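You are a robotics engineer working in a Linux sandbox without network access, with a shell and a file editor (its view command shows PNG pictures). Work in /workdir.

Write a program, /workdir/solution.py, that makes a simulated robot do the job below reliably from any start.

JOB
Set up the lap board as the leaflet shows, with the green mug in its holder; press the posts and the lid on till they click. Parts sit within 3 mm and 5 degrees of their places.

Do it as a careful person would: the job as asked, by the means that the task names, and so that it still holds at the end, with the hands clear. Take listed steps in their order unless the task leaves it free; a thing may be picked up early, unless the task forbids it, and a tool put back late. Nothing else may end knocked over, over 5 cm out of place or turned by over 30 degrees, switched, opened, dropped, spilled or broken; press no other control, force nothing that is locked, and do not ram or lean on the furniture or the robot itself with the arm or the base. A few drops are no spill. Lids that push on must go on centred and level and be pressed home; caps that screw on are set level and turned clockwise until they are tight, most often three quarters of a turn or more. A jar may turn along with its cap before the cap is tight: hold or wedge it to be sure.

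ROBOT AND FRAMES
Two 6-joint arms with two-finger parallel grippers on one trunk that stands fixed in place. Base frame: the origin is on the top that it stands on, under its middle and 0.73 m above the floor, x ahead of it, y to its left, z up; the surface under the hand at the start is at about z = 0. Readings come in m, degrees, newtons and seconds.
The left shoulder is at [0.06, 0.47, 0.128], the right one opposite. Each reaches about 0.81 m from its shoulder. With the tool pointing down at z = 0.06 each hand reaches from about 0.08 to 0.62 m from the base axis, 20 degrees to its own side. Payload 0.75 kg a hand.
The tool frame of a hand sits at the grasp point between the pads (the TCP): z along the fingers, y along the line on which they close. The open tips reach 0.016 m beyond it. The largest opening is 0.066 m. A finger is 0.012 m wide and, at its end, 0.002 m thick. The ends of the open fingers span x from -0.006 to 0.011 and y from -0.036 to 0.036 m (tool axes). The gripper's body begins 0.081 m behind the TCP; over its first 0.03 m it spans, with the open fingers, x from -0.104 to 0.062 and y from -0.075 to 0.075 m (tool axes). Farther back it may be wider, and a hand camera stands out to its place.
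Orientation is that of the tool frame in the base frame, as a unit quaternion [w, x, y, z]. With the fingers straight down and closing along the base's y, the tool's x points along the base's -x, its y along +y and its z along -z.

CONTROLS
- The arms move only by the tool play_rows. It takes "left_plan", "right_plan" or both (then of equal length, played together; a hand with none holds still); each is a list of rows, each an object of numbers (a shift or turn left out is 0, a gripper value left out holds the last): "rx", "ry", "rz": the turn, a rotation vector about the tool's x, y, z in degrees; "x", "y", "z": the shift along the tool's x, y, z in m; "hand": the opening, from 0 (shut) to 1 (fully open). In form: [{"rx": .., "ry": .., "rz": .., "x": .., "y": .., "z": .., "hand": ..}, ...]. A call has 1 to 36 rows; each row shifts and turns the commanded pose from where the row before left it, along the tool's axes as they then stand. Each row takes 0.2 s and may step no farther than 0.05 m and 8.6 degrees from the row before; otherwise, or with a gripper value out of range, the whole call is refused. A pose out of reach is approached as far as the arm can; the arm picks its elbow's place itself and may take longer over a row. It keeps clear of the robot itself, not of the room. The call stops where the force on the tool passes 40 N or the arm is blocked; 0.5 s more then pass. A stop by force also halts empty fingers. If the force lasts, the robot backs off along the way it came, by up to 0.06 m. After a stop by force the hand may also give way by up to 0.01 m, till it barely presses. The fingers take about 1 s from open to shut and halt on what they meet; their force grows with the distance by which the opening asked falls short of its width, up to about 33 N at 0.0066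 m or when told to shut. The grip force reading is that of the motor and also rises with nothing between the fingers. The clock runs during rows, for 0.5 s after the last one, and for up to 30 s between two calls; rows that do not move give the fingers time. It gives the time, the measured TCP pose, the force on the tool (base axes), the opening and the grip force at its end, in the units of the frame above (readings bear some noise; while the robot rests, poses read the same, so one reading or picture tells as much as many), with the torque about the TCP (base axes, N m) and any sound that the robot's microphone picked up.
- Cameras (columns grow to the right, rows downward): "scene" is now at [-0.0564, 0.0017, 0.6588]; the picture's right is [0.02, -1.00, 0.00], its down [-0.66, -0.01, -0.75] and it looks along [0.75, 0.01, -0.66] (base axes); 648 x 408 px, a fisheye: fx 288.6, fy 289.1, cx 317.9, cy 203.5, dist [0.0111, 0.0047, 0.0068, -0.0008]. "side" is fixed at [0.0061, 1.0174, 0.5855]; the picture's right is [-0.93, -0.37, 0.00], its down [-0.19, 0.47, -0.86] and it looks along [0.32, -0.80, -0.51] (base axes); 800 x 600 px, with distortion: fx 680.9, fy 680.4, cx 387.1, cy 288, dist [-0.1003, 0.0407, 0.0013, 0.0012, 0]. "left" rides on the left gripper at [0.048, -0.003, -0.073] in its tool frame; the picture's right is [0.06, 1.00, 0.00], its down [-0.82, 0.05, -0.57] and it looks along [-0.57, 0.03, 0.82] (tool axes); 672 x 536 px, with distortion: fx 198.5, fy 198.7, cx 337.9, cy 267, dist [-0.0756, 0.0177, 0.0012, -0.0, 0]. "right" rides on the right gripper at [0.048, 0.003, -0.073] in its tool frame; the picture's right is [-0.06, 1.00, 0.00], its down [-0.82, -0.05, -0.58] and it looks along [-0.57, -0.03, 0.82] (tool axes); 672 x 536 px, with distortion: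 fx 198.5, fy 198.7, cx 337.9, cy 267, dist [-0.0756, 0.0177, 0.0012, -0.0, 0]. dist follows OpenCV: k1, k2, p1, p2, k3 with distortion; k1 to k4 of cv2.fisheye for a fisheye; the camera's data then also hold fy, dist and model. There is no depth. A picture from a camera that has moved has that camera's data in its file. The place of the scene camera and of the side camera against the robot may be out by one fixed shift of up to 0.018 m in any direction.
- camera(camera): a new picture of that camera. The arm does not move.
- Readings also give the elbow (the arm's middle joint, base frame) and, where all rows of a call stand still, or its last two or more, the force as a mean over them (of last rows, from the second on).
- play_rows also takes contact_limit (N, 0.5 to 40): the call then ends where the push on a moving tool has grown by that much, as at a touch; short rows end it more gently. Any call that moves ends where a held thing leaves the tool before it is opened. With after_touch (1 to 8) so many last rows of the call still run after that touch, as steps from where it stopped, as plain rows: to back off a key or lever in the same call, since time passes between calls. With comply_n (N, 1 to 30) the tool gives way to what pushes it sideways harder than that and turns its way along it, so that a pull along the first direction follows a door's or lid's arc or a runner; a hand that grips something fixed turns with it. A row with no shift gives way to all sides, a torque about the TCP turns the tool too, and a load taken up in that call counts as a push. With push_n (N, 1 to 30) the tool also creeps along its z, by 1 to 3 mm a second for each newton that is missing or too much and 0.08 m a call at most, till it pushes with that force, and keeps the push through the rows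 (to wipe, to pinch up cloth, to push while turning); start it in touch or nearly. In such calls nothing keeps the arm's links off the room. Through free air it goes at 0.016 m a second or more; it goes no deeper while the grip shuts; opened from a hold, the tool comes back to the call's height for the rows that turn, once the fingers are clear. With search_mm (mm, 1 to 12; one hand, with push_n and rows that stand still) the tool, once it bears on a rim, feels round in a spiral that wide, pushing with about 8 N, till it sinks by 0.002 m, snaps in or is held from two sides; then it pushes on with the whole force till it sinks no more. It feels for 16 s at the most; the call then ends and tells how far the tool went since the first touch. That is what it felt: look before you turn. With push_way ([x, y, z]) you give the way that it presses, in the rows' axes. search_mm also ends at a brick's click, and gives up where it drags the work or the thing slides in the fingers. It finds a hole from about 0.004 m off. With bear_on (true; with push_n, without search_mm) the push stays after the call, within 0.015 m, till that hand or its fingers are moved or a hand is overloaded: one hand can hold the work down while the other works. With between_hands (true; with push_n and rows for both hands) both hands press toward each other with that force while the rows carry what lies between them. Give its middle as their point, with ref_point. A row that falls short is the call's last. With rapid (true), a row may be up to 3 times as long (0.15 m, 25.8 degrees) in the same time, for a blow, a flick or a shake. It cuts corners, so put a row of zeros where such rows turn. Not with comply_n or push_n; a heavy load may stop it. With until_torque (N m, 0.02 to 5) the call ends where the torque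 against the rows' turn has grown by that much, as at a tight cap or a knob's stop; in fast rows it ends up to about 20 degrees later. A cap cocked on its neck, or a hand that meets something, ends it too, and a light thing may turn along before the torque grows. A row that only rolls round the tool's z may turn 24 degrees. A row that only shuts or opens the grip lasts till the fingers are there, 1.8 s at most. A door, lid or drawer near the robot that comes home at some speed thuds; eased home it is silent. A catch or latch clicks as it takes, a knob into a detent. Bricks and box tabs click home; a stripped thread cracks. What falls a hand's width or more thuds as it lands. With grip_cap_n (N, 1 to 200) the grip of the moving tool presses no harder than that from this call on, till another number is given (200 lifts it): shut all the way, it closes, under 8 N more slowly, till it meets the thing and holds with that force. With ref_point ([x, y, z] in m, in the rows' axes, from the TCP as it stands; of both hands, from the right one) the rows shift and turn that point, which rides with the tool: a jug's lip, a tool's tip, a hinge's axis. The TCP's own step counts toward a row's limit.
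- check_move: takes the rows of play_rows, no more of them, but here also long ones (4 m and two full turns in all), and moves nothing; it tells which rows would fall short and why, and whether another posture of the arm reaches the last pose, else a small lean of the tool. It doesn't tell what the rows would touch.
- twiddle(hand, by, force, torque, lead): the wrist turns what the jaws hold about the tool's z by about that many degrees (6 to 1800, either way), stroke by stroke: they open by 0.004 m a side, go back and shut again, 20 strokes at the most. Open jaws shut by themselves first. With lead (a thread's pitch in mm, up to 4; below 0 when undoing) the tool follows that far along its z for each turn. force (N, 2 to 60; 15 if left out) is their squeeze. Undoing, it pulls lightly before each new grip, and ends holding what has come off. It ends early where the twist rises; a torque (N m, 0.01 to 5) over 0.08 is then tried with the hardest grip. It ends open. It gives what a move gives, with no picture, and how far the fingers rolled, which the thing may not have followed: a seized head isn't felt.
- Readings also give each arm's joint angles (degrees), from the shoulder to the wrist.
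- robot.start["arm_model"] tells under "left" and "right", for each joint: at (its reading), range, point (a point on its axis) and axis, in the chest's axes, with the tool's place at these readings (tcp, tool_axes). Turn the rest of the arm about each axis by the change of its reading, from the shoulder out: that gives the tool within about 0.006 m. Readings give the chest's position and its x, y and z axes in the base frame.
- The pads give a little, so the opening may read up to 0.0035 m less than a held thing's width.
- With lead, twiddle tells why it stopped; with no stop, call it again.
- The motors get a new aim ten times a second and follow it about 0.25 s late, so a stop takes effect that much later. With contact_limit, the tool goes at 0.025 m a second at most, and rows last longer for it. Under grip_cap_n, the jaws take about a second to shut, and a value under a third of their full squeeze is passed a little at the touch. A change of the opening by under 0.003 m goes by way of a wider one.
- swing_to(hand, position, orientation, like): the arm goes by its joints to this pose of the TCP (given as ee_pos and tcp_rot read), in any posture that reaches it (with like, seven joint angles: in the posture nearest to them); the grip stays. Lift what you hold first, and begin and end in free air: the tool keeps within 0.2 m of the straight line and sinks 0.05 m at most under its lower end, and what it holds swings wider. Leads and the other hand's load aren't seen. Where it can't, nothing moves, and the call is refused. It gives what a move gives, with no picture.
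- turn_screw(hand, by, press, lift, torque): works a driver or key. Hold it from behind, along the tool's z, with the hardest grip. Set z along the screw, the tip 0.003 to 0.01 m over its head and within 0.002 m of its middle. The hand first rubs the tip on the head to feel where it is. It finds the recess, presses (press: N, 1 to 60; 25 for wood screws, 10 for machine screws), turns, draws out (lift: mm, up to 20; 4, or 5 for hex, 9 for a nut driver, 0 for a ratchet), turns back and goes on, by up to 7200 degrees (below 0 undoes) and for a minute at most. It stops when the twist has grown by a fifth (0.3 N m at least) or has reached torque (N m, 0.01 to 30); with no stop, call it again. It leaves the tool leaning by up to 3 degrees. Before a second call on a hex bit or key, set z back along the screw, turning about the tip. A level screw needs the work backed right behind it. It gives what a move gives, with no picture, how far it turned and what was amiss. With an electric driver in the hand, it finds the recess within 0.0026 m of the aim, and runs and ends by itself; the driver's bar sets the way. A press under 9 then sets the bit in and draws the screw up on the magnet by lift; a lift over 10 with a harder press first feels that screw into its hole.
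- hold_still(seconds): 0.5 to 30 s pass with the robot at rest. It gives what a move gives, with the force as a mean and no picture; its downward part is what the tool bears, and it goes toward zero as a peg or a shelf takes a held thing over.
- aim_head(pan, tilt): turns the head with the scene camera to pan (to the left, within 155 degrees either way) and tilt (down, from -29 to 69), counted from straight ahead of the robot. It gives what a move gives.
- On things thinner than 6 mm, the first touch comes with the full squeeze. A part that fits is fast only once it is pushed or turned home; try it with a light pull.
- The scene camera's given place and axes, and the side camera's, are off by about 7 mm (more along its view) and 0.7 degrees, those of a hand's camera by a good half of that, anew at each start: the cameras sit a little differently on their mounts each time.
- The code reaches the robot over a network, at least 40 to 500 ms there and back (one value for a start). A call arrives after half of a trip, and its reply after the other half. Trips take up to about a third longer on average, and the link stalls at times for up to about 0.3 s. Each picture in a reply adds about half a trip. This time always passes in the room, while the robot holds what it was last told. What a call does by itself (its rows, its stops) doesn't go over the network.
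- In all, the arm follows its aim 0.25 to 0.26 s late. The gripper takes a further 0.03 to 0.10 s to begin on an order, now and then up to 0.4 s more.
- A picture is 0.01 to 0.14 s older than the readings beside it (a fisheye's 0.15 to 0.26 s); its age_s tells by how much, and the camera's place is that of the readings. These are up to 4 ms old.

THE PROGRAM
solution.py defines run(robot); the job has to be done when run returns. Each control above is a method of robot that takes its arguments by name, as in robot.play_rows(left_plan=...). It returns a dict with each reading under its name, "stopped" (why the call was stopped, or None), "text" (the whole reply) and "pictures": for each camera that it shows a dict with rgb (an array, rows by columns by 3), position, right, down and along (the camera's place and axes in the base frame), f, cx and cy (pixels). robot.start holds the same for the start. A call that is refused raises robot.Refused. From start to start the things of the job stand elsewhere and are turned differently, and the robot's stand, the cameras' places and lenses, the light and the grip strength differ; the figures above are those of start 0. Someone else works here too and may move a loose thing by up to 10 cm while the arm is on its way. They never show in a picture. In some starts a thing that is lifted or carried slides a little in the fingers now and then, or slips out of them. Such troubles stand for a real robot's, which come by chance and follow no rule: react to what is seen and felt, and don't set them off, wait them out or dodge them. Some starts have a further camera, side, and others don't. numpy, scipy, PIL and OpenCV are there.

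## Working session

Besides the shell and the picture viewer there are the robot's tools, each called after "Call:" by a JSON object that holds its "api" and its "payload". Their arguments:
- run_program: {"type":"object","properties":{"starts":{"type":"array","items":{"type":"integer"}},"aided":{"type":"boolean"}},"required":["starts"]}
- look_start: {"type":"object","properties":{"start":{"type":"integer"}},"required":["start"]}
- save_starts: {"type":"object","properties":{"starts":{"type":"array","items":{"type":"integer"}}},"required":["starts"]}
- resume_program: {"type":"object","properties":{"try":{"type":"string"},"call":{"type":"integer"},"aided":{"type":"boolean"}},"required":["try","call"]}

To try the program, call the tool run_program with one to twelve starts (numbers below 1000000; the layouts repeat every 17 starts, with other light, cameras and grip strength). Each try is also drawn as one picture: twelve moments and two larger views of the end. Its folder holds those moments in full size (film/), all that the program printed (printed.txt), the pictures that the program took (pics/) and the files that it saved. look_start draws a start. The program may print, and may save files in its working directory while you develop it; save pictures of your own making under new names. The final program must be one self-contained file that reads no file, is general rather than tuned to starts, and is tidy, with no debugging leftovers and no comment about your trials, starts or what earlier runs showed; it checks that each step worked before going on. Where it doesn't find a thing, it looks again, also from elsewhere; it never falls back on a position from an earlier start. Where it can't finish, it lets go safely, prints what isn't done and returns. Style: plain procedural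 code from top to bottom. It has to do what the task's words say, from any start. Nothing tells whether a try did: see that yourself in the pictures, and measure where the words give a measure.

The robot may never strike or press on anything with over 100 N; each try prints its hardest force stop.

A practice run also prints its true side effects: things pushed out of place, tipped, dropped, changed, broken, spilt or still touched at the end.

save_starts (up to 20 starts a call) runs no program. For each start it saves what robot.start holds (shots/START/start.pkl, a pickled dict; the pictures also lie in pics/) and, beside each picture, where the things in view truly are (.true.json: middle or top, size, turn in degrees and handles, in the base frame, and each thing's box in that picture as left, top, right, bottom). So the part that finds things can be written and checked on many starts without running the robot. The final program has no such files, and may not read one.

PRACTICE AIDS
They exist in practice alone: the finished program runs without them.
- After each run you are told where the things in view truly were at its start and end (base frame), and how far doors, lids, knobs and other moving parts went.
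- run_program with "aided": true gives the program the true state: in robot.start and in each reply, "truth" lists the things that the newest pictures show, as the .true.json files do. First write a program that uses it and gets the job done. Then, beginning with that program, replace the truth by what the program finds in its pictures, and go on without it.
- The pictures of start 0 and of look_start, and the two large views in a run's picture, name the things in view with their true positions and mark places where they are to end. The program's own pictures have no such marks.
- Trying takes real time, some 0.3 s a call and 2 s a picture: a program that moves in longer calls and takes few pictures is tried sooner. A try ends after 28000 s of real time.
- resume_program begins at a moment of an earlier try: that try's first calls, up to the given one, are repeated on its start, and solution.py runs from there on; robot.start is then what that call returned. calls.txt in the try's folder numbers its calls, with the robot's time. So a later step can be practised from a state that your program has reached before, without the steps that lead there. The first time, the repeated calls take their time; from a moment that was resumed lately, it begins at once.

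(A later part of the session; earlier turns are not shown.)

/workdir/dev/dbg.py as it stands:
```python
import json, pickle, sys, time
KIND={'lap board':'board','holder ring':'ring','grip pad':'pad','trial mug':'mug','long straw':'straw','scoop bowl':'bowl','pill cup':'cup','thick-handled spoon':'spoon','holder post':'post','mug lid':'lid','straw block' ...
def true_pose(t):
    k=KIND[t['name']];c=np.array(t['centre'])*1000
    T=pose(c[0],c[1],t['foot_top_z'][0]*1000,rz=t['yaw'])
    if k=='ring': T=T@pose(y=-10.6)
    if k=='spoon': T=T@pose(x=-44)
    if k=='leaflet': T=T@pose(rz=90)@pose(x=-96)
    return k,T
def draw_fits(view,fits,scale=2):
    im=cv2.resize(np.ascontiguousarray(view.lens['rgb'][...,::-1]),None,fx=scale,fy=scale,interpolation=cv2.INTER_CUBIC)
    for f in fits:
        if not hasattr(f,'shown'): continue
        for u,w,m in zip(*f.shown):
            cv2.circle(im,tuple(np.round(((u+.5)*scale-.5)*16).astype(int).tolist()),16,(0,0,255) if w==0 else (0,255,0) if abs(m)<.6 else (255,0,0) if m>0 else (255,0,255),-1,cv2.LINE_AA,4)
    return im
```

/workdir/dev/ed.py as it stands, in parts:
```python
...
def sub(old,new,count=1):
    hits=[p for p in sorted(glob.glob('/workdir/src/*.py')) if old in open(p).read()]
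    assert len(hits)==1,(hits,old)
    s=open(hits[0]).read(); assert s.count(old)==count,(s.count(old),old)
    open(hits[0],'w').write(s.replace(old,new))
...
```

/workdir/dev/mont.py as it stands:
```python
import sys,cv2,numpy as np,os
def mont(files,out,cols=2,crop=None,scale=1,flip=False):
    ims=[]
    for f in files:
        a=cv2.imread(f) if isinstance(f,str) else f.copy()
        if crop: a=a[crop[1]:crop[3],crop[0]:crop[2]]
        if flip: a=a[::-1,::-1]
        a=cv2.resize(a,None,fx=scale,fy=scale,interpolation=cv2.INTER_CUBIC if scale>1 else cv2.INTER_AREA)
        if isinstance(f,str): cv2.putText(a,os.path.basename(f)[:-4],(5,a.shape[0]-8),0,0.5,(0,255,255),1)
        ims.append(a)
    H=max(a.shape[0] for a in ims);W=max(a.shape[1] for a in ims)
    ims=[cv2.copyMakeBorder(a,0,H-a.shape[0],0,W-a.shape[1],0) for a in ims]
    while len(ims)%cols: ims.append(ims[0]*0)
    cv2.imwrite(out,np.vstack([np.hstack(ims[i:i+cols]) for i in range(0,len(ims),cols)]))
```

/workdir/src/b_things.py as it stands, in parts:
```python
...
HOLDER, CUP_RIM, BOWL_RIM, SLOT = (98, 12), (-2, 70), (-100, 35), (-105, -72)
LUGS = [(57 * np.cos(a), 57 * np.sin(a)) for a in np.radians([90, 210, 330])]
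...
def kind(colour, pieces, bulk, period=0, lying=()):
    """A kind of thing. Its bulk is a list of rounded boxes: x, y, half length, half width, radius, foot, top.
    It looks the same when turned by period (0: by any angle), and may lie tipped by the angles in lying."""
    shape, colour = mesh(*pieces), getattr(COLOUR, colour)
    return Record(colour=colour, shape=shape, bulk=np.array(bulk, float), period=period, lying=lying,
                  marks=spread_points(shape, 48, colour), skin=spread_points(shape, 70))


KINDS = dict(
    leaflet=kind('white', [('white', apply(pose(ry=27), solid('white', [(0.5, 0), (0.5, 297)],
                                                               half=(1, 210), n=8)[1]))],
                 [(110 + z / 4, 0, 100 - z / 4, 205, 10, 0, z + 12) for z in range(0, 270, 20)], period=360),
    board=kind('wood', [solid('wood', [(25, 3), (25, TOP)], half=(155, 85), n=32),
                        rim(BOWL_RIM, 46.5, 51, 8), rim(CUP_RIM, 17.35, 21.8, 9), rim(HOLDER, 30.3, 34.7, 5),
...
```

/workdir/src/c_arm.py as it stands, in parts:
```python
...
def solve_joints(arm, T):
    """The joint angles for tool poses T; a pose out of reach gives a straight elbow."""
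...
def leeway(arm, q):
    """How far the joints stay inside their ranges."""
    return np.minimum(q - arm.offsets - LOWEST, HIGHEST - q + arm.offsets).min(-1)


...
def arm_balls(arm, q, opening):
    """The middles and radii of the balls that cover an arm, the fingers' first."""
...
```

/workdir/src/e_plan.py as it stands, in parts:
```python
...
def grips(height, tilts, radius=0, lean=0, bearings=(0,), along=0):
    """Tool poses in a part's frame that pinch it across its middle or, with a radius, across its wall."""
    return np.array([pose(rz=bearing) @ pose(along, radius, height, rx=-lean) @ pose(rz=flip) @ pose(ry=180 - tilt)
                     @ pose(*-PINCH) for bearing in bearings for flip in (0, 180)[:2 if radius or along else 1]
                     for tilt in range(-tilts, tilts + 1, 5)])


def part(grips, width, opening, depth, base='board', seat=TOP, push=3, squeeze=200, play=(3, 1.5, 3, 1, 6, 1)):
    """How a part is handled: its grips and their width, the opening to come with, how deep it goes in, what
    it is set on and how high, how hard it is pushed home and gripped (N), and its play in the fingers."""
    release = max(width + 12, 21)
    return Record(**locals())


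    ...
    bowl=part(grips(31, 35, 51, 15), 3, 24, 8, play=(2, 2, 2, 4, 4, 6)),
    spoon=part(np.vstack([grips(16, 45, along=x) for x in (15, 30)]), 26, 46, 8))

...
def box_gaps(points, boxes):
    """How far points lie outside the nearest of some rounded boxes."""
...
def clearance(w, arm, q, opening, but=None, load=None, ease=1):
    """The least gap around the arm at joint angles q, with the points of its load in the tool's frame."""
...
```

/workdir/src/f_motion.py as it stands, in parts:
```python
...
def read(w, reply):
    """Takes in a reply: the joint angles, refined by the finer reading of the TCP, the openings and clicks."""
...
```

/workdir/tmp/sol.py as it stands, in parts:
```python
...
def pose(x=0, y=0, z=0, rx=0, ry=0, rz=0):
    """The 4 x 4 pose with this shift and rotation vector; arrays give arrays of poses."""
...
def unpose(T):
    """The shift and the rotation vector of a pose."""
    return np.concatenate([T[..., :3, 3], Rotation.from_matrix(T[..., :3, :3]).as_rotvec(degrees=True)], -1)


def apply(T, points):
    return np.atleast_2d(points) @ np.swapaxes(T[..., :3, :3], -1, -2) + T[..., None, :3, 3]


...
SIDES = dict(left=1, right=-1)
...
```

View /workdir/start0/pics/000_side.png

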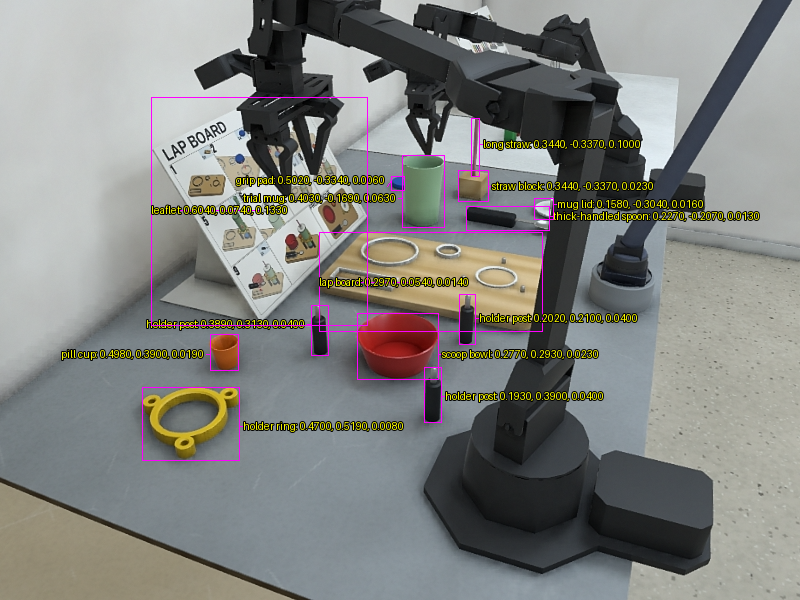

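```bash
cd /workdir && export OMP_NUM_THREADS=1 OPENBLAS_NUM_THREADS=1 && cat > tmp/t15.py <<'EOF'
import sys,pickle; sys.path.insert(0,'dev')
for f in 'a_base b_things c_arm d_vision e_plan'.split(): exec(open(f'src/{f}.py').read())
exec(open('dev/dbg.py').read())
np.set_printoptions(suppress=True, linewidth=220, precision=1)
def world(st):
    TR={}
    for cam in ('scene','left','right'):
        for t in json.load(open(f'shots/{st}/pics/000_{cam}.true.json'))['things']:
            if t['name'] in KIND: TR[tuple(t['centre'])]=true_pose(t)
    w=Record(things=[Record(name=k,kind=KINDS[k],T=T) for k,T in TR.values()]);w.arms=[Record(name=h,offsets=np.zeros(6)) for h in SIDES]
    return w
if __name__=='__main__':
  for st in (0,1,5,2,8):
    w=world(st)
    B=[t for t in w.things if t.name=='board'][0].T
    for name,at,z in [('pad',HOLDER,18)]+[('post',np.add(HOLDER,l),18) for l in LUGS]+[('ring',HOLDER,75),('mug',HOLDER,29),('lid',HOLDER,147),('straw',HOLDER,33),('cup',CUP_RIM,18),('bowl',BOWL_RIM,18)]:
        t=[t for t in w.things if t.name==name and not hasattr(t,'done')][0]; t.T=B@pose(*at,z);t.done=1
    sp=[t for t in w.things if t.name=='spoon'][0]; goal=B@pose(*SLOT,18)
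    print(st,'board',unpose(B),'slot',unpose(goal),'spoon',unpose(sp.T), 'leaflet',unpose([t for t in w.things if t.name=='leaflet'][0].T))
    G=grips(16,60,along=15)
    for a in w.arms:
        for nm,T,rise,op in (('place',goal,28,38),('pick',sp.T,50,46)):
            q=np.stack([solve_joints(a,pose(z=z)@T@G) for z in (0,rise)],-2)
            print(' ',a.name,nm,'lee',leeway(a,q).min(-1).round().astype(int)[::2]); print('        gap',clearance(w,a,q,op,sp,ease=5).min(-1).round().astype(int)[::2])
EOF
python tmp/t15.py
```

```text
0 board [ 297.   54.    0.   -0.   -0. -179.] slot [ 400.7  127.8   18.    -0.    -0.  -179. ] spoon [ 271.  -208.5    0.     0.     0.   178. ] leaflet [508.  74.   0.   0.   0.   0.]
  left place lee [ 40  35  32  33  38  42  38  33  27  19   8  -4 -16 -14   2  13  22  29  34  39  42  35  32  33  38]
        gap [-27   1   3   3   4   5   5   4   2  -1  -5  -7 -27 -42 -37 -19   0   3   5   5   5   3   3   3   5]
  left pick lee [-14 -14 -14 -14 -14 -14 -14 -14 -14 -14 -14 -14 -14 -14 -14 -14 -14 -14 -14 -14 -14 -14 -14 -14 -14]
        gap [-26  -1  14   6  -5 -12 -24 -30 -27 -44 -54 -54 -39 -49 -62 -48 -29 -27 -30 -19 -10  -3  10  15   7]
  right place lee [-14 -14 -14 -14 -14 -14 -14 -14 -14 -14 -14 -14 -14 -14 -14 -14 -14 -14 -14 -14 -14 -14 -14 -14 -14]
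        gap [-63 -43 -31 -16 -23 -22 -15 -29 -36 -35 -23 -21 -25 -43 -40 -27 -36 -34 -25 -17 -18 -15 -13 -37 -49]
  right pick lee [33 34 35 30 29 32 38 35 28 23 20 18 16 20 27 35 43 50 42 35 30 29 32 35 23]
        gap [-27   1  19  21  24  25  27  26  24  23  20  18   3 -13  15  20  22  25  26  27  25  24  21  19  12]
1 board [289.  -6.   0.   0.   0. -85.] slot [208.1  92.3  18.    0.    0.  -85. ] spoon [ 568.3 -277.4    0.    -0.    -0.  -170. ] leaflet [463.1 -24.4   0.    0.    0.    2. ]
  left place lee [-22  -8   6  18  31  39  46  36  23  10   3   8  10  15   5   5  16  12   7   5   3   2   2   0 -14]
        gap [-27   1   3   3   4   5   5   4   2  -1  -5  -7  -5  -6  -6  -3   0   3   5   5   5   3   3   3   5]
  left pick lee [-14 -14 -14 -14 -14 -14 -14 -14 -14 -14 -14 -14 -14 -14 -14 -14 -14 -14 -14 -14 -14 -14 -14 -14 -14]
        gap [ -54  -56  -44  -54  -80  -98 -107 -111 -103  -82  -48  -50  -36  -54  -55  -59  -89 -106 -110 -106  -94  -74  -45  -47  -59]
  right place lee [ 15   9  13  24  18  13  10 -14 -14 -14 -14 -21 -27 -24 -17 -14 -14 -14  -9  20  28  32  19  10  11]
        gap [-27   1   3   3   4   5   5   4   5   5   1  11   0 -17   7   2   9   4   5   5   5   3   3   3   5]
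  right pick lee [ 11   0   0  13   6   3   1   0 -14 -14 -16 -23 -30 -26 -19 -14 -14  -2  20  28  34  22   7  -1   3]
        gap [-27 -20 -21 -22 -23 -28 -32 -32 -32 -32 -32 -27 -23 -25 -29 -32 -32 -32 -32 -32 -25 -23 -22 -20 -20]
5 board [258.  83.   0.   0.   0.  90.] slot [330. -22.  18.   0.   0.  90.] spoon [ 217.  -135.8    0.     0.     0.     1. ] leaflet [491.  129.7   0.    0.    0.   -1. ]
  left place lee [ 24  19  19  27  30  23  20   8 -14 -14 -14 -18 -24 -21 -14 -14 -14 -14  15  25  31  33  23  18  21]
        gap [-27  -5  -4   3   4   5   5  -6 -17 -25 -32 -30 -26 -27 -31 -31 -21 -18   4   5   5   3   2  -5 -10]
  left pick lee [-14 -14 -14 -14 -14 -14 -14 -14 -14 -14 -14 -14 -14 -14 -14 -14 -14 -14 -14 -14 -14 -14 -14 -14 -14]
        gap [-73 -59 -49 -54 -48 -48 -50 -50 -18 -13  -7  -2 -18 -13  -4  -9 -16 -25 -54 -50 -48 -50 -53 -50 -64]
  right place lee [-23 -17 -14 -14 -14  13  24  30  35  27  20  19  25  22  18  22  31  28  22  19   5 -14 -14 -15 -21]
        gap [-28 -26 -21 -13   2   5   5   4   2  -1  -5  -7  -5  -6  -6  -3   0   3   5   5   5  -2 -14 -20 -25]
  right pick lee [15 23 30 38 44 48 42 37 34 35 39 35 25 44 42 37 34 35 39 45 38 32 28 26 19]
        gap [-27   1   4   1  -3  -5  -6  -7  -6  -5  -2   1   2 -13  -1  -3  -6  -7  -6  -5  -4  -1   2   6   3]
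2 board [ 242.   23.    0.   -0.   -0. -179.] slot [ 345.7   96.8   18.    -0.    -0.  -179. ] spoon [ 184. -183.    0.    0.    0.    0.] leaflet [451.  57.   0.   0.   0.   0.]
  left place lee [38 42 38 37 40 43 40 36 31 25 16  7 -2  2 11 20 27 32 37 41 43 39 37 39 41]
        gap [-27   1   3   3   4   5   5   4   2  -1  -5  -7 -29 -42 -39 -21   0   3   5   5   5   3   3   3   5]
  left pick lee [-14 -14 -14 -14 -14 -14 -14 -14 -14 -14 -14 -14 -14 -14 -14 -14 -14 -14 -14 -14 -14 -14 -14 -14 -14]
        gap [-39 -51 -57 -62 -62 -47 -32 -38 -17 -15  -7 -26 -42 -37 -20 -10 -15 -22 -42 -25 -58 -62 -60 -52 -53]
  right place lee [  8   9   9   3 -14 -14 -14 -14 -14 -14 -14 -14 -14 -14 -14 -14 -14 -14 -14 -14 -14 -14   7  10   9]
        gap [-48 -43 -22   3   3   0 -10 -19 -15 -17 -21 -24 -22 -23 -26 -22 -17 -16 -18  -7   1   3  -5 -29 -49]
  right pick lee [21 28 36 43 50 44 38 34 33 35 38 29 19 38 38 37 33 33 35 41 38 31 25 22 19]
        gap [-27   1  19  21  24  25  27  26  24  23  20  18   3 -13  15  20  22  25  26  27  25  24  21  19  12]
8 board [349.  74.   0.   0.   0. -88.] slot [273.4 176.4  18.    0.    0.  -88. ] spoon [ 259.  -163.2    0.     0.     0.    -1. ] leaflet [493. -39.   0.   0.   0.   0.]
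  left place lee [-1  9 18 28 39 48 45 35 25 19 19 25 19 29 22 18 21 29 26 20 16 13 12 12  4]
        gap [-27   1   3   3   4   5   5   4   2  -1  -5  -7  -5  -6  -6  -3   0   3   5   5   5   3   3   3   5]
  left pick lee [-14 -14 -14 -14 -14 -14 -14 -14 -14 -14 -14 -14 -14 -14 -14 -14 -14 -14 -14 -14 -14 -14 -14 -14 -14]
        gap [-77 -55 -38 -33 -24 -49 -49 -45 -49 -47 -32 -13  -3 -13 -18 -34 -51 -44 -46 -54 -34  -9 -24 -44 -62]
  right place lee [ 12  14  20  15 -14 -14 -14 -14 -14 -14 -14 -20 -26 -23 -16 -14 -14 -14 -14 -14 -14   1  17  19  12]
        gap [-27   1   3   3   4  17  -4 -30 -45 -47 -19   6  11  -3  -2 -28 -47 -41 -22   4  12   3   3   3   5]
  right pick lee [12 20 27 36 43 48 42 36 32 32 35 35 24 43 38 33 31 33 38 42 34 29 25 23 16]
        gap [-27  -1   2  -1   6  17  24  23  23  22  20  18   3 -13  15  20  22  23  23  24  15   4  -1   1   0]
```

```bash
cd /workdir && python -c "
import sys; sys.path.insert(0,'dev')
from mont import mont
import glob
fs=[f for s in (1,5) for f in sorted(glob.glob(f'shots/{s}/pics/*.png'))]
print(fs)
mont(fs,'tmp/a.png',3)
"; python - <<'EOF'
import json
for t in json.load(open('/workdir/shots/1/pics/000_scene.true.json'))['things']: print({k:v for k,v in t.items() if k in('name','centre','size','yaw')})
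EOF
```

```text
['shots/1/pics/000_left.png', 'shots/1/pics/000_right.png', 'shots/1/pics/000_scene.png', 'shots/1/pics/000_side.png', 'shots/5/pics/000_left.png', 'shots/5/pics/000_right.png', 'shots/5/pics/000_scene.png', 'shots/5/pics/000_side.png']
{'name': 'lap board', 'centre': [0.289, -0.006, 0.014], 'size': [0.36, 0.22, 0.028], 'yaw': -85.0}
{'name': 'holder ring', 'centre': [0.341, 0.441, 0.008], 'size': [0.122, 0.115, 0.016], 'yaw': 51.0}
{'name': 'grip pad', 'centre': [0.293, -0.282, 0.006], 'size': [0.058, 0.058, 0.011], 'yaw': -92.0}
{'name': 'trial mug', 'centre': [0.416, -0.438, 0.063], 'size': [0.082, 0.081, 0.125], 'yaw': -29.0}
{'name': 'long straw', 'centre': [0.29, -0.464, 0.1], 'size': [0.008, 0.008, 0.19], 'yaw': -116.0}
{'name': 'scoop bowl', 'centre': [0.34, 0.262, 0.023], 'size': [0.112, 0.11, 0.046], 'yaw': -93.0}
{'name': 'pill cup', 'centre': [0.508, 0.265, 0.019], 'size': [0.04, 0.04, 0.038], 'yaw': 146.0}
{'name': 'thick-handled spoon', 'centre': [0.525, -0.285, 0.013], 'size': [0.189, 0.036, 0.025], 'yaw': -170.0}
{'name': 'holder post', 'centre': [0.185, 0.32, 0.04], 'size': [0.02, 0.02, 0.079], 'yaw': 89.0}
{'name': 'holder post', 'centre': [0.088, 0.242, 0.04], 'size': [0.02, 0.02, 0.079], 'yaw': -92.0}
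{'name': 'holder post', 'centre': [0.128, 0.363, 0.04], 'size': [0.02, 0.02, 0.079], 'yaw': -15.0}
{'name': 'mug lid', 'centre': [0.055, -0.277, 0.016], 'size': [0.085, 0.085, 0.031], 'yaw': 1.0}
{'name': 'leaflet', 'centre': [0.559, -0.021, 0.133], 'size': [0.42, 0.193, 0.265], 'yaw': -88.0}
{'name': 'straw block', 'centre': [0.288, -0.465, 0.023], 'size': [0.052, 0.052, 0.045], 'yaw': -112.0}
```

View /workdir/tmp/a.png

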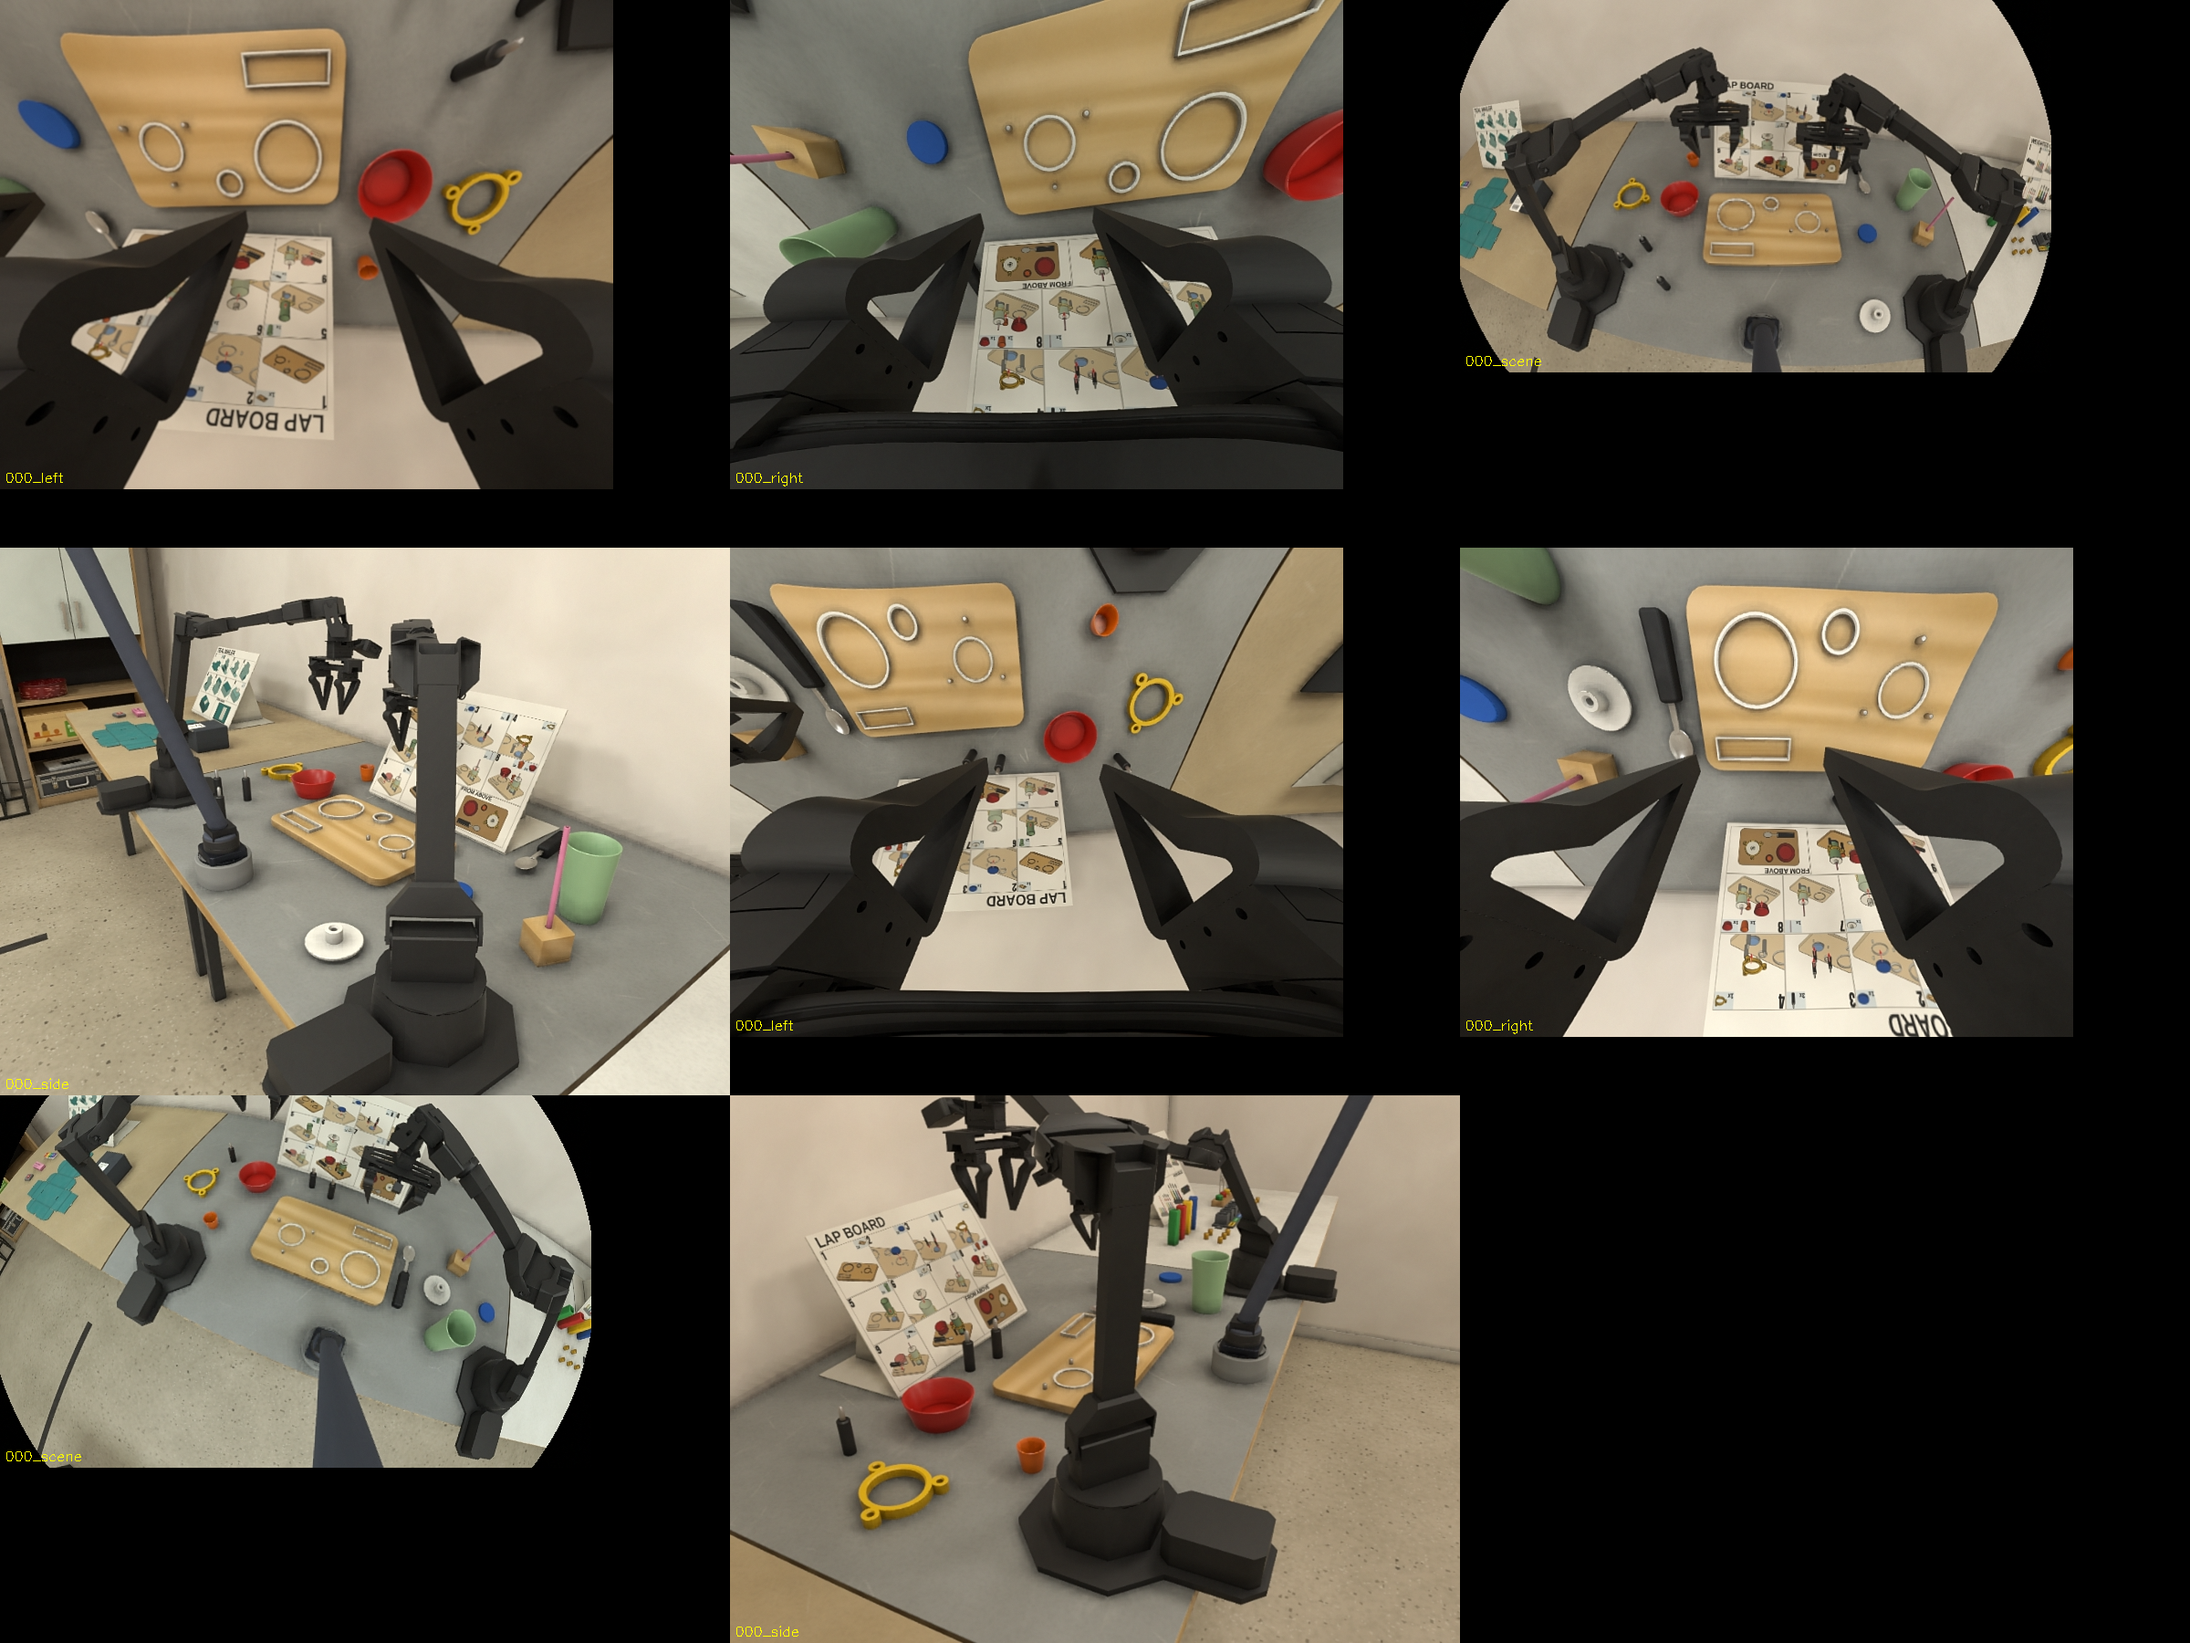

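```bash
cd /workdir && export OMP_NUM_THREADS=1 OPENBLAS_NUM_THREADS=1 && cat dev/ed.py && cat > tmp/e1.py <<'EOF'
import sys; sys.path.insert(0,'dev')
from ed import *
sub("spoon=part(np.vstack([grips(16, 45, along=x) for x in (15, 30)]), 26, 46, 8))",
    "spoon=part(np.vstack([grips(17, 60, along=x) for x in (-20, 10, 25, 39)]), 26, 38, 8))")
sub("release = max(width + 12, 21)","release = max(width + 10, 21)")
sub("[(110 + z / 4, 0, 100 - z / 4, 205, 10, 0, z + 12) for z in range(0, 270, 20)]","[(100 + z / 4, 0, 98 - z / 4, 210, 3, 0, z + 8) for z in range(0, 270, 15)]")
EOF
python tmp/e1.py; python tmp/t14.py | awk '{print $1, $(NF-1), $NF}'
```

```text
import glob
def sub(old,new,count=1):
    hits=[p for p in sorted(glob.glob('/workdir/src/*.py')) if old in open(p).read()]
    assert len(hits)==1,(hits,old)
    s=open(hits[0]).read(); assert s.count(old)==count,(s.count(old),old)
    open(hits[0],'w').write(s.replace(old,new))
def func(name,new):
    import re
    for p in sorted(glob.glob('/workdir/src/*.py')):
        s=open(p).read(); m=re.search(r'^def %s\(.*?(?=^\S|\Z)'%name+'',s,re.S|re.M) if 0 else re.search(r'^def %s\(.*\n(?:(?:[ \t].*)?\n)*'%name,s,re.M)
        if m:
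            open(p,'w').write(s[:m.start()]+(new.strip('\n')+('\n\n\n' if name!='run' else '\n') if new else '')+s[m.end():]); return
    raise KeyError(name)
0 spoon:XXXXX 4s
1 spoon:XXXXX 4s
2 spoon:r-30(59) 5s
3 spoon:r+30(7) 4s
4 spoon:r+0(5) 4s
5 spoon:r+25(8) 3s
6 spoon:r+15(6) 3s
7 spoon:r+0(11) 3s
8 spoon:r+20(9) 3s
9 spoon:r+25(5) 3s
10 spoon:r+15(5) 4s
11 spoon:r+20(5) 4s
12 spoon:r+10(4) 2s
13 spoon:r+10(4) 3s
14 spoon:r+0(7) 3s
15 spoon:r+10(4) 3s
16 spoon:r+35(9) 3s
```

```bash
cd /workdir && export OMP_NUM_THREADS=1 OPENBLAS_NUM_THREADS=1 && cat > tmp/t16.py <<'EOF'
exec(open('tmp/t15.py').read().split("if __name__")[0])
for st in (1,):
    w=world(st)
    B=[t for t in w.things if t.name=='board'][0].T
    for name,at,z in [('pad',HOLDER,18)]+[('post',np.add(HOLDER,l),18) for l in LUGS]+[('ring',HOLDER,75),('mug',HOLDER,29),('lid',HOLDER,147),('straw',HOLDER,33),('cup',CUP_RIM,18),('bowl',BOWL_RIM,18)]:
        t=[t for t in w.things if t.name==name and not hasattr(t,'done')][0]; t.T=B@pose(*at,z);t.done=1
    sp=[t for t in w.things if t.name=='spoon'][0]; goal=B@pose(*SLOT,18)
    a=w.arms[1]
    for al in (25,39,60):
        G=grips(17,60,along=al)
        q=np.stack([solve_joints(a,pose(z=z)@sp.T@G) for z in (0,50)],-2)
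        print(' ',al,'lee',leeway(a,q).min(-1).round().astype(int)[::2]); print('        gap',clearance(w,a,q,38,sp,ease=5).min(-1).round().astype(int)[::2])
        m,r=arm_balls(a,q[:,0],38); L=[t for t in w.things if t.name=='leaflet'][0]
        g=box_gaps(apply(inv(L.T),m),L.kind.bulk)-r
        print(g.argmin(1)[::2],g.min(1)[::2].round())
EOF
python tmp/t16.py; python -c "
import cv2
a=cv2.imread('shots/1/pics/000_side.png')[40:380,280:700]; b=cv2.imread('shots/0/pics/000_side.png')[0:340,120:540]
import numpy as np
cv2.imwrite('tmp/a.png',cv2.resize(np.hstack([a,b]),None,fx=2.4,fy=2.4,interpolation=cv2.INTER_CUBIC))"
```

```text
  25 lee [ 11   1   0  13   7   3   1   0  -3 -14 -16 -23 -30 -26 -19 -14 -14   9  22  30  36  21   7  -1   4]
        gap [-26 -13 -14 -15 -16 -19 -25 -25 -25 -25 -25 -25 -22 -24 -25 -25 -25 -25 -25 -25 -17 -15 -14 -13 -12]
[22 22 22 22 22 29 29 29 24 24 24 29 29 28 28 28 28 28 28 28 10 10 10 10 10] [-11. -13. -14. -15. -16. -19. -25. -25. -25. -25. -25. -25. -22. -24. -25. -25. -25. -25. -25. -25. -17. -15. -14. -13. -12.]
  39 lee [ 13   1   0  11   7   4   2   1   0 -14 -16 -23 -30 -26 -19 -14 -14  16  25  33  35  20   5  -1   5]
        gap [-26  -4  -8 -10 -14 -15 -24 -25 -25 -25 -25 -25 -24 -25 -25 -25 -25 -25 -25 -21 -15 -13  -8  -7  -4]
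[22 22 22 22 22 22 29 29 24 24 24 24 29 28 28 28 28 28 28 28 10 10 10 10 10] [ -4.  -4.  -8. -10. -14. -15. -24. -25. -25. -25. -25. -25. -24. -25. -25. -25. -25. -25. -25. -21. -15. -13.  -8.  -7.  -4.]
  60 lee [ 15   2  -1  10   8   4   2   1   0   0 -16 -24 -30 -27 -20 -14   8  22  30  36  32  18   4   0   6]
        gap [-26   2  10   5   1  -7 -13 -21 -25 -25 -25 -25 -25 -25 -25 -25 -25 -25 -19 -11  -3   2   7  11  13]
[22 22 22 22 22 22 22 29 29 24 24 24 29 28 28 28 28 28 28 10 10 10 10  8 10] [ 14.  12.  10.   5.   1.  -7. -13. -21. -25. -25. -25. -25. -25. -25. -25. -25. -25. -25. -19. -11.  -3.   2.   7.  11.  13.]
```

View /workdir/tmp/a.png

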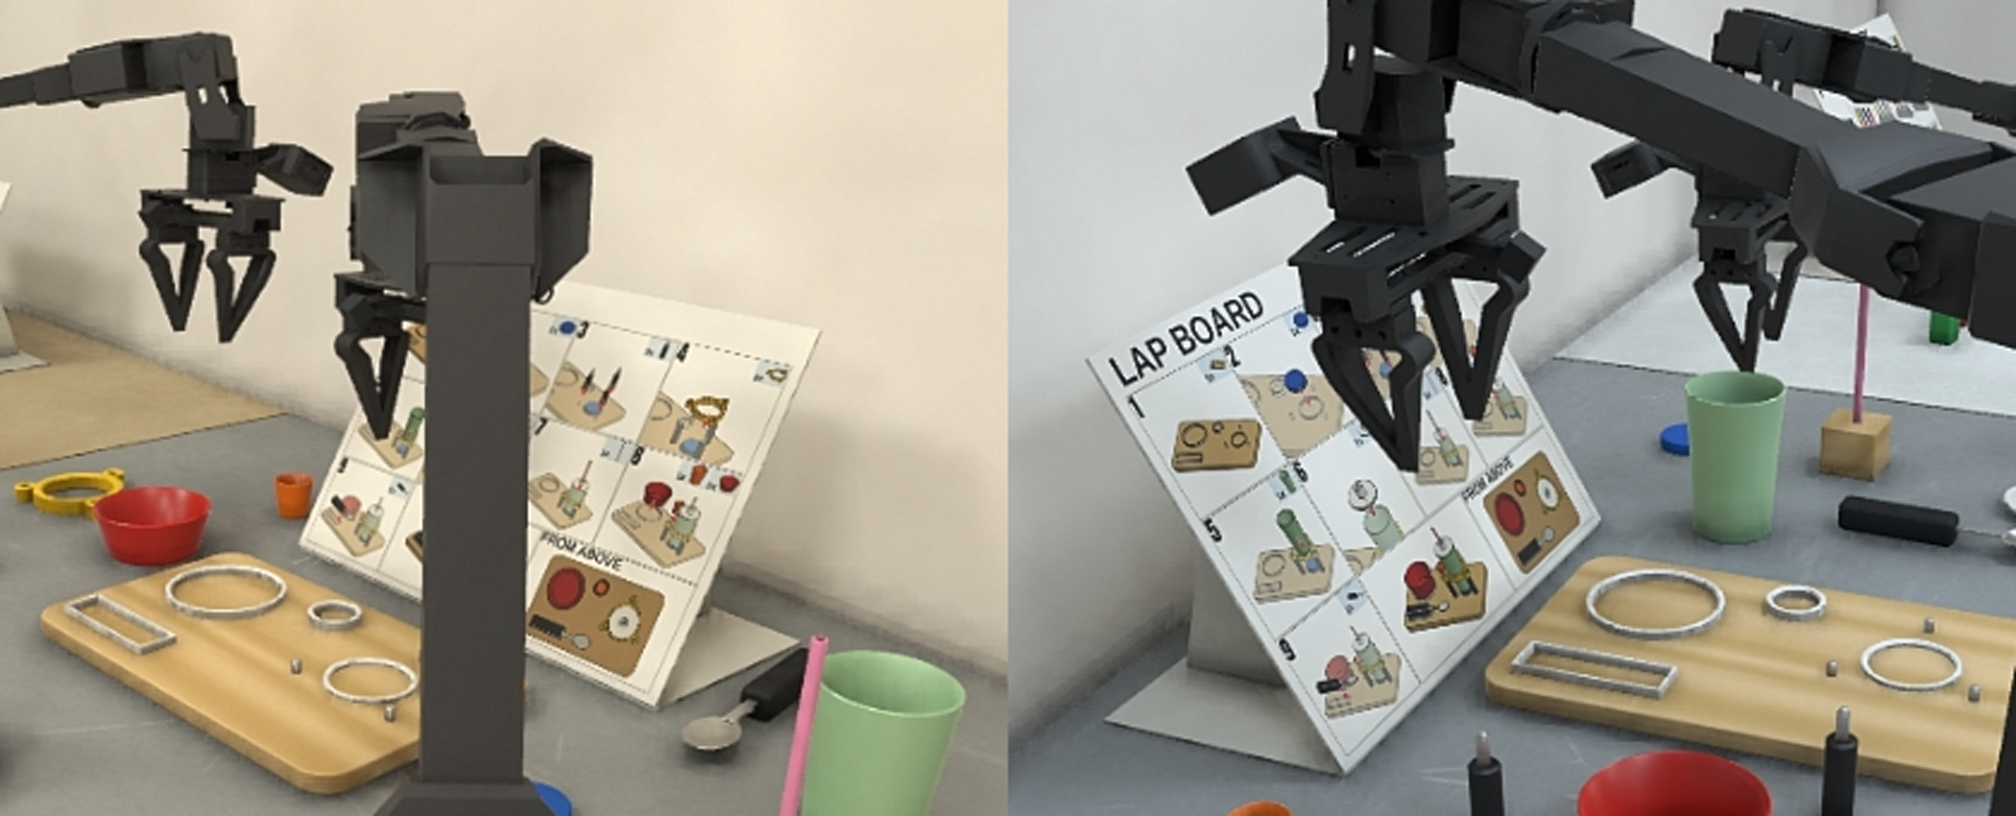

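```bash
cd /workdir && grep -n -i "spoon" runs/007_start9/log.txt | tail -22; cat dev/vm.py; ls runs/007_start9/*.jpg | tail -6
```

```text
19:[9 12]   search spoon () share 0.99 [ 535. -284.    0.    0.    0.  143.] n 77 ERR [17.  -0.6 -1. ] yaw -0.4 tilt 0.0/0 z [0.0, 0.025] 0.5s
126:[51 96]   search spoon () share 1.00 [ 518. -284.    0.    0.    0.  142.] n 78 ERR [ 0.3 -0.8 -1. ] yaw -0.6 tilt 0.0/0 z [0.0, 0.025] 0.4s
195:[96 144]   fit spoon share 1.00 n 78 moved [-0.7  0.4 -1.3  0.   0.  -0. ] ERR [-0.4 -0.4 -2.2] yaw -0.6 tilt 0.0/0 z [0.0, 0.025]
269:[145 203]   fit spoon share 0.99 n 77 moved [-0.7  0.3 -1.2  0.   0.   0. ] ERR [-0.4 -0.4 -2.2] yaw -0.6 tilt 0.0/0 z [0.0, 0.025]
357:[210 276]   fit spoon share 1.00 n 78 moved [-0.7  0.4 -1.2  0.   0.   0.1] ERR [-0.4 -0.4 -2.2] yaw -0.5 tilt 0.0/0 z [0.0, 0.025]
427:[257 333]   fit spoon share 0.99 n 77 moved [-0.7  0.4 -1.2  0.   0.   0. ] ERR [-0.4 -0.4 -2.2] yaw -0.6 tilt 0.0/0 z [0.0, 0.025]
488:[298 380]   fit spoon share 0.99 n 77 moved [-0.8  0.5 -1.2  0.   0.   0. ] ERR [-0.5 -0.3 -2.2] yaw -0.6 tilt 0.0/0 z [0.0, 0.025]
570:[361 446]   fit spoon share 1.00 n 78 moved [-0.7  0.3 -1.3  0.   0.  -0. ] ERR [-0.3 -0.4 -2.2] yaw -0.6 tilt 0.0/0 z [0.0, 0.025]
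644:[415 505]   fit spoon share 0.99 n 77 moved [-0.7  0.3 -1.2  0.   0.  -0. ] ERR [-0.3 -0.4 -2.2] yaw -0.6 tilt 0.0/0 z [0.0, 0.025]
736:[488 580]   fit spoon share 0.99 n 77 moved [-0.7  0.3 -1.2  0.   0.   0. ] ERR [-0.3 -0.4 -2.2] yaw -0.6 tilt 0.0/0 z [0.0, 0.025]
791:[526 623]   fit spoon share 0.99 n 77 moved [-0.6  0.3 -1.3  0.   0.   0. ] ERR [-0.3 -0.5 -2.2] yaw -0.6 tilt 0.0/0 z [0.0, 0.025]
853:[571 672]   fit spoon share 1.00 n 78 moved [-0.7  0.3 -1.2  0.   0.  -0. ] ERR [-0.4 -0.4 -2.2] yaw -0.6 tilt 0.0/0 z [0.0, 0.025]
854:[571 672] PICK right spoon
858:[575 680]   fit spoon share 0.81 n 103 moved [-0.7 -1.3 -0.2  0.   0.  -0.1] ERR [-0.4 -2.  -1.2] yaw -0.7 tilt 0.0/0 z [0.0, 0.025]
864:[580 684]   fit spoon share 0.82 n 107 moved [ 0.2 -0.1 -0.2 -0.  -0.   0.1] ERR [-0.2 -2.2 -1.3] yaw -0.5 tilt 0.0/0 z [0.0, 0.025]
875:[589 692]   fit spoon share 0.51 n 66 moved [-0.7 -0.4  0.2 -0.1  0.2 -0.3] ERR [ 0.2 -2.5 -0.7] yaw -0.3 tilt 1.0/1 z [0.047, 0.073]
876:[589 692] TROUBLE pick the spoon is not in the fingers as it should be
886:[594 701]   fit spoon share 0.99 n 79 moved [  2.3   5.   -1.    0.    0.  -11.9] ERR [-0.6 -0.4 -2. ] yaw 0.6 tilt 0.0/0 z [0.0, 0.025]
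"""vm.py RUN cols scale crop(x0,y0,x1,y1 | -) n n n ..."""
import sys; sys.path.insert(0,'/workdir/dev')
from mont import mont
d=lambda r:(r if '/' in r else 'runs/'+r)
fs=[('%s/v%03d.jpg'%(d(n.split(':')[0]),int(n.split(':')[1])) if ':' in n else '%s/v%03d.jpg'%(d(sys.argv[1]),int(n))) for n in sys.argv[5:]]
mont(fs,'/workdir/tmp/a.png',int(sys.argv[2]),crop=None if sys.argv[4]=='-' else list(map(int,sys.argv[4].split(','))),scale=float(sys.argv[3]))
runs/007_start9/v568.jpg
runs/007_start9/v571.jpg
runs/007_start9/v575.jpg
runs/007_start9/v580.jpg
runs/007_start9/v589.jpg
runs/007_start9/v594.jpg
```

```bash
cd /workdir && python dev/vm.py 007_start9 3 0.9 350,0,1000,700 575 580 589
```

```text
(no output)
```

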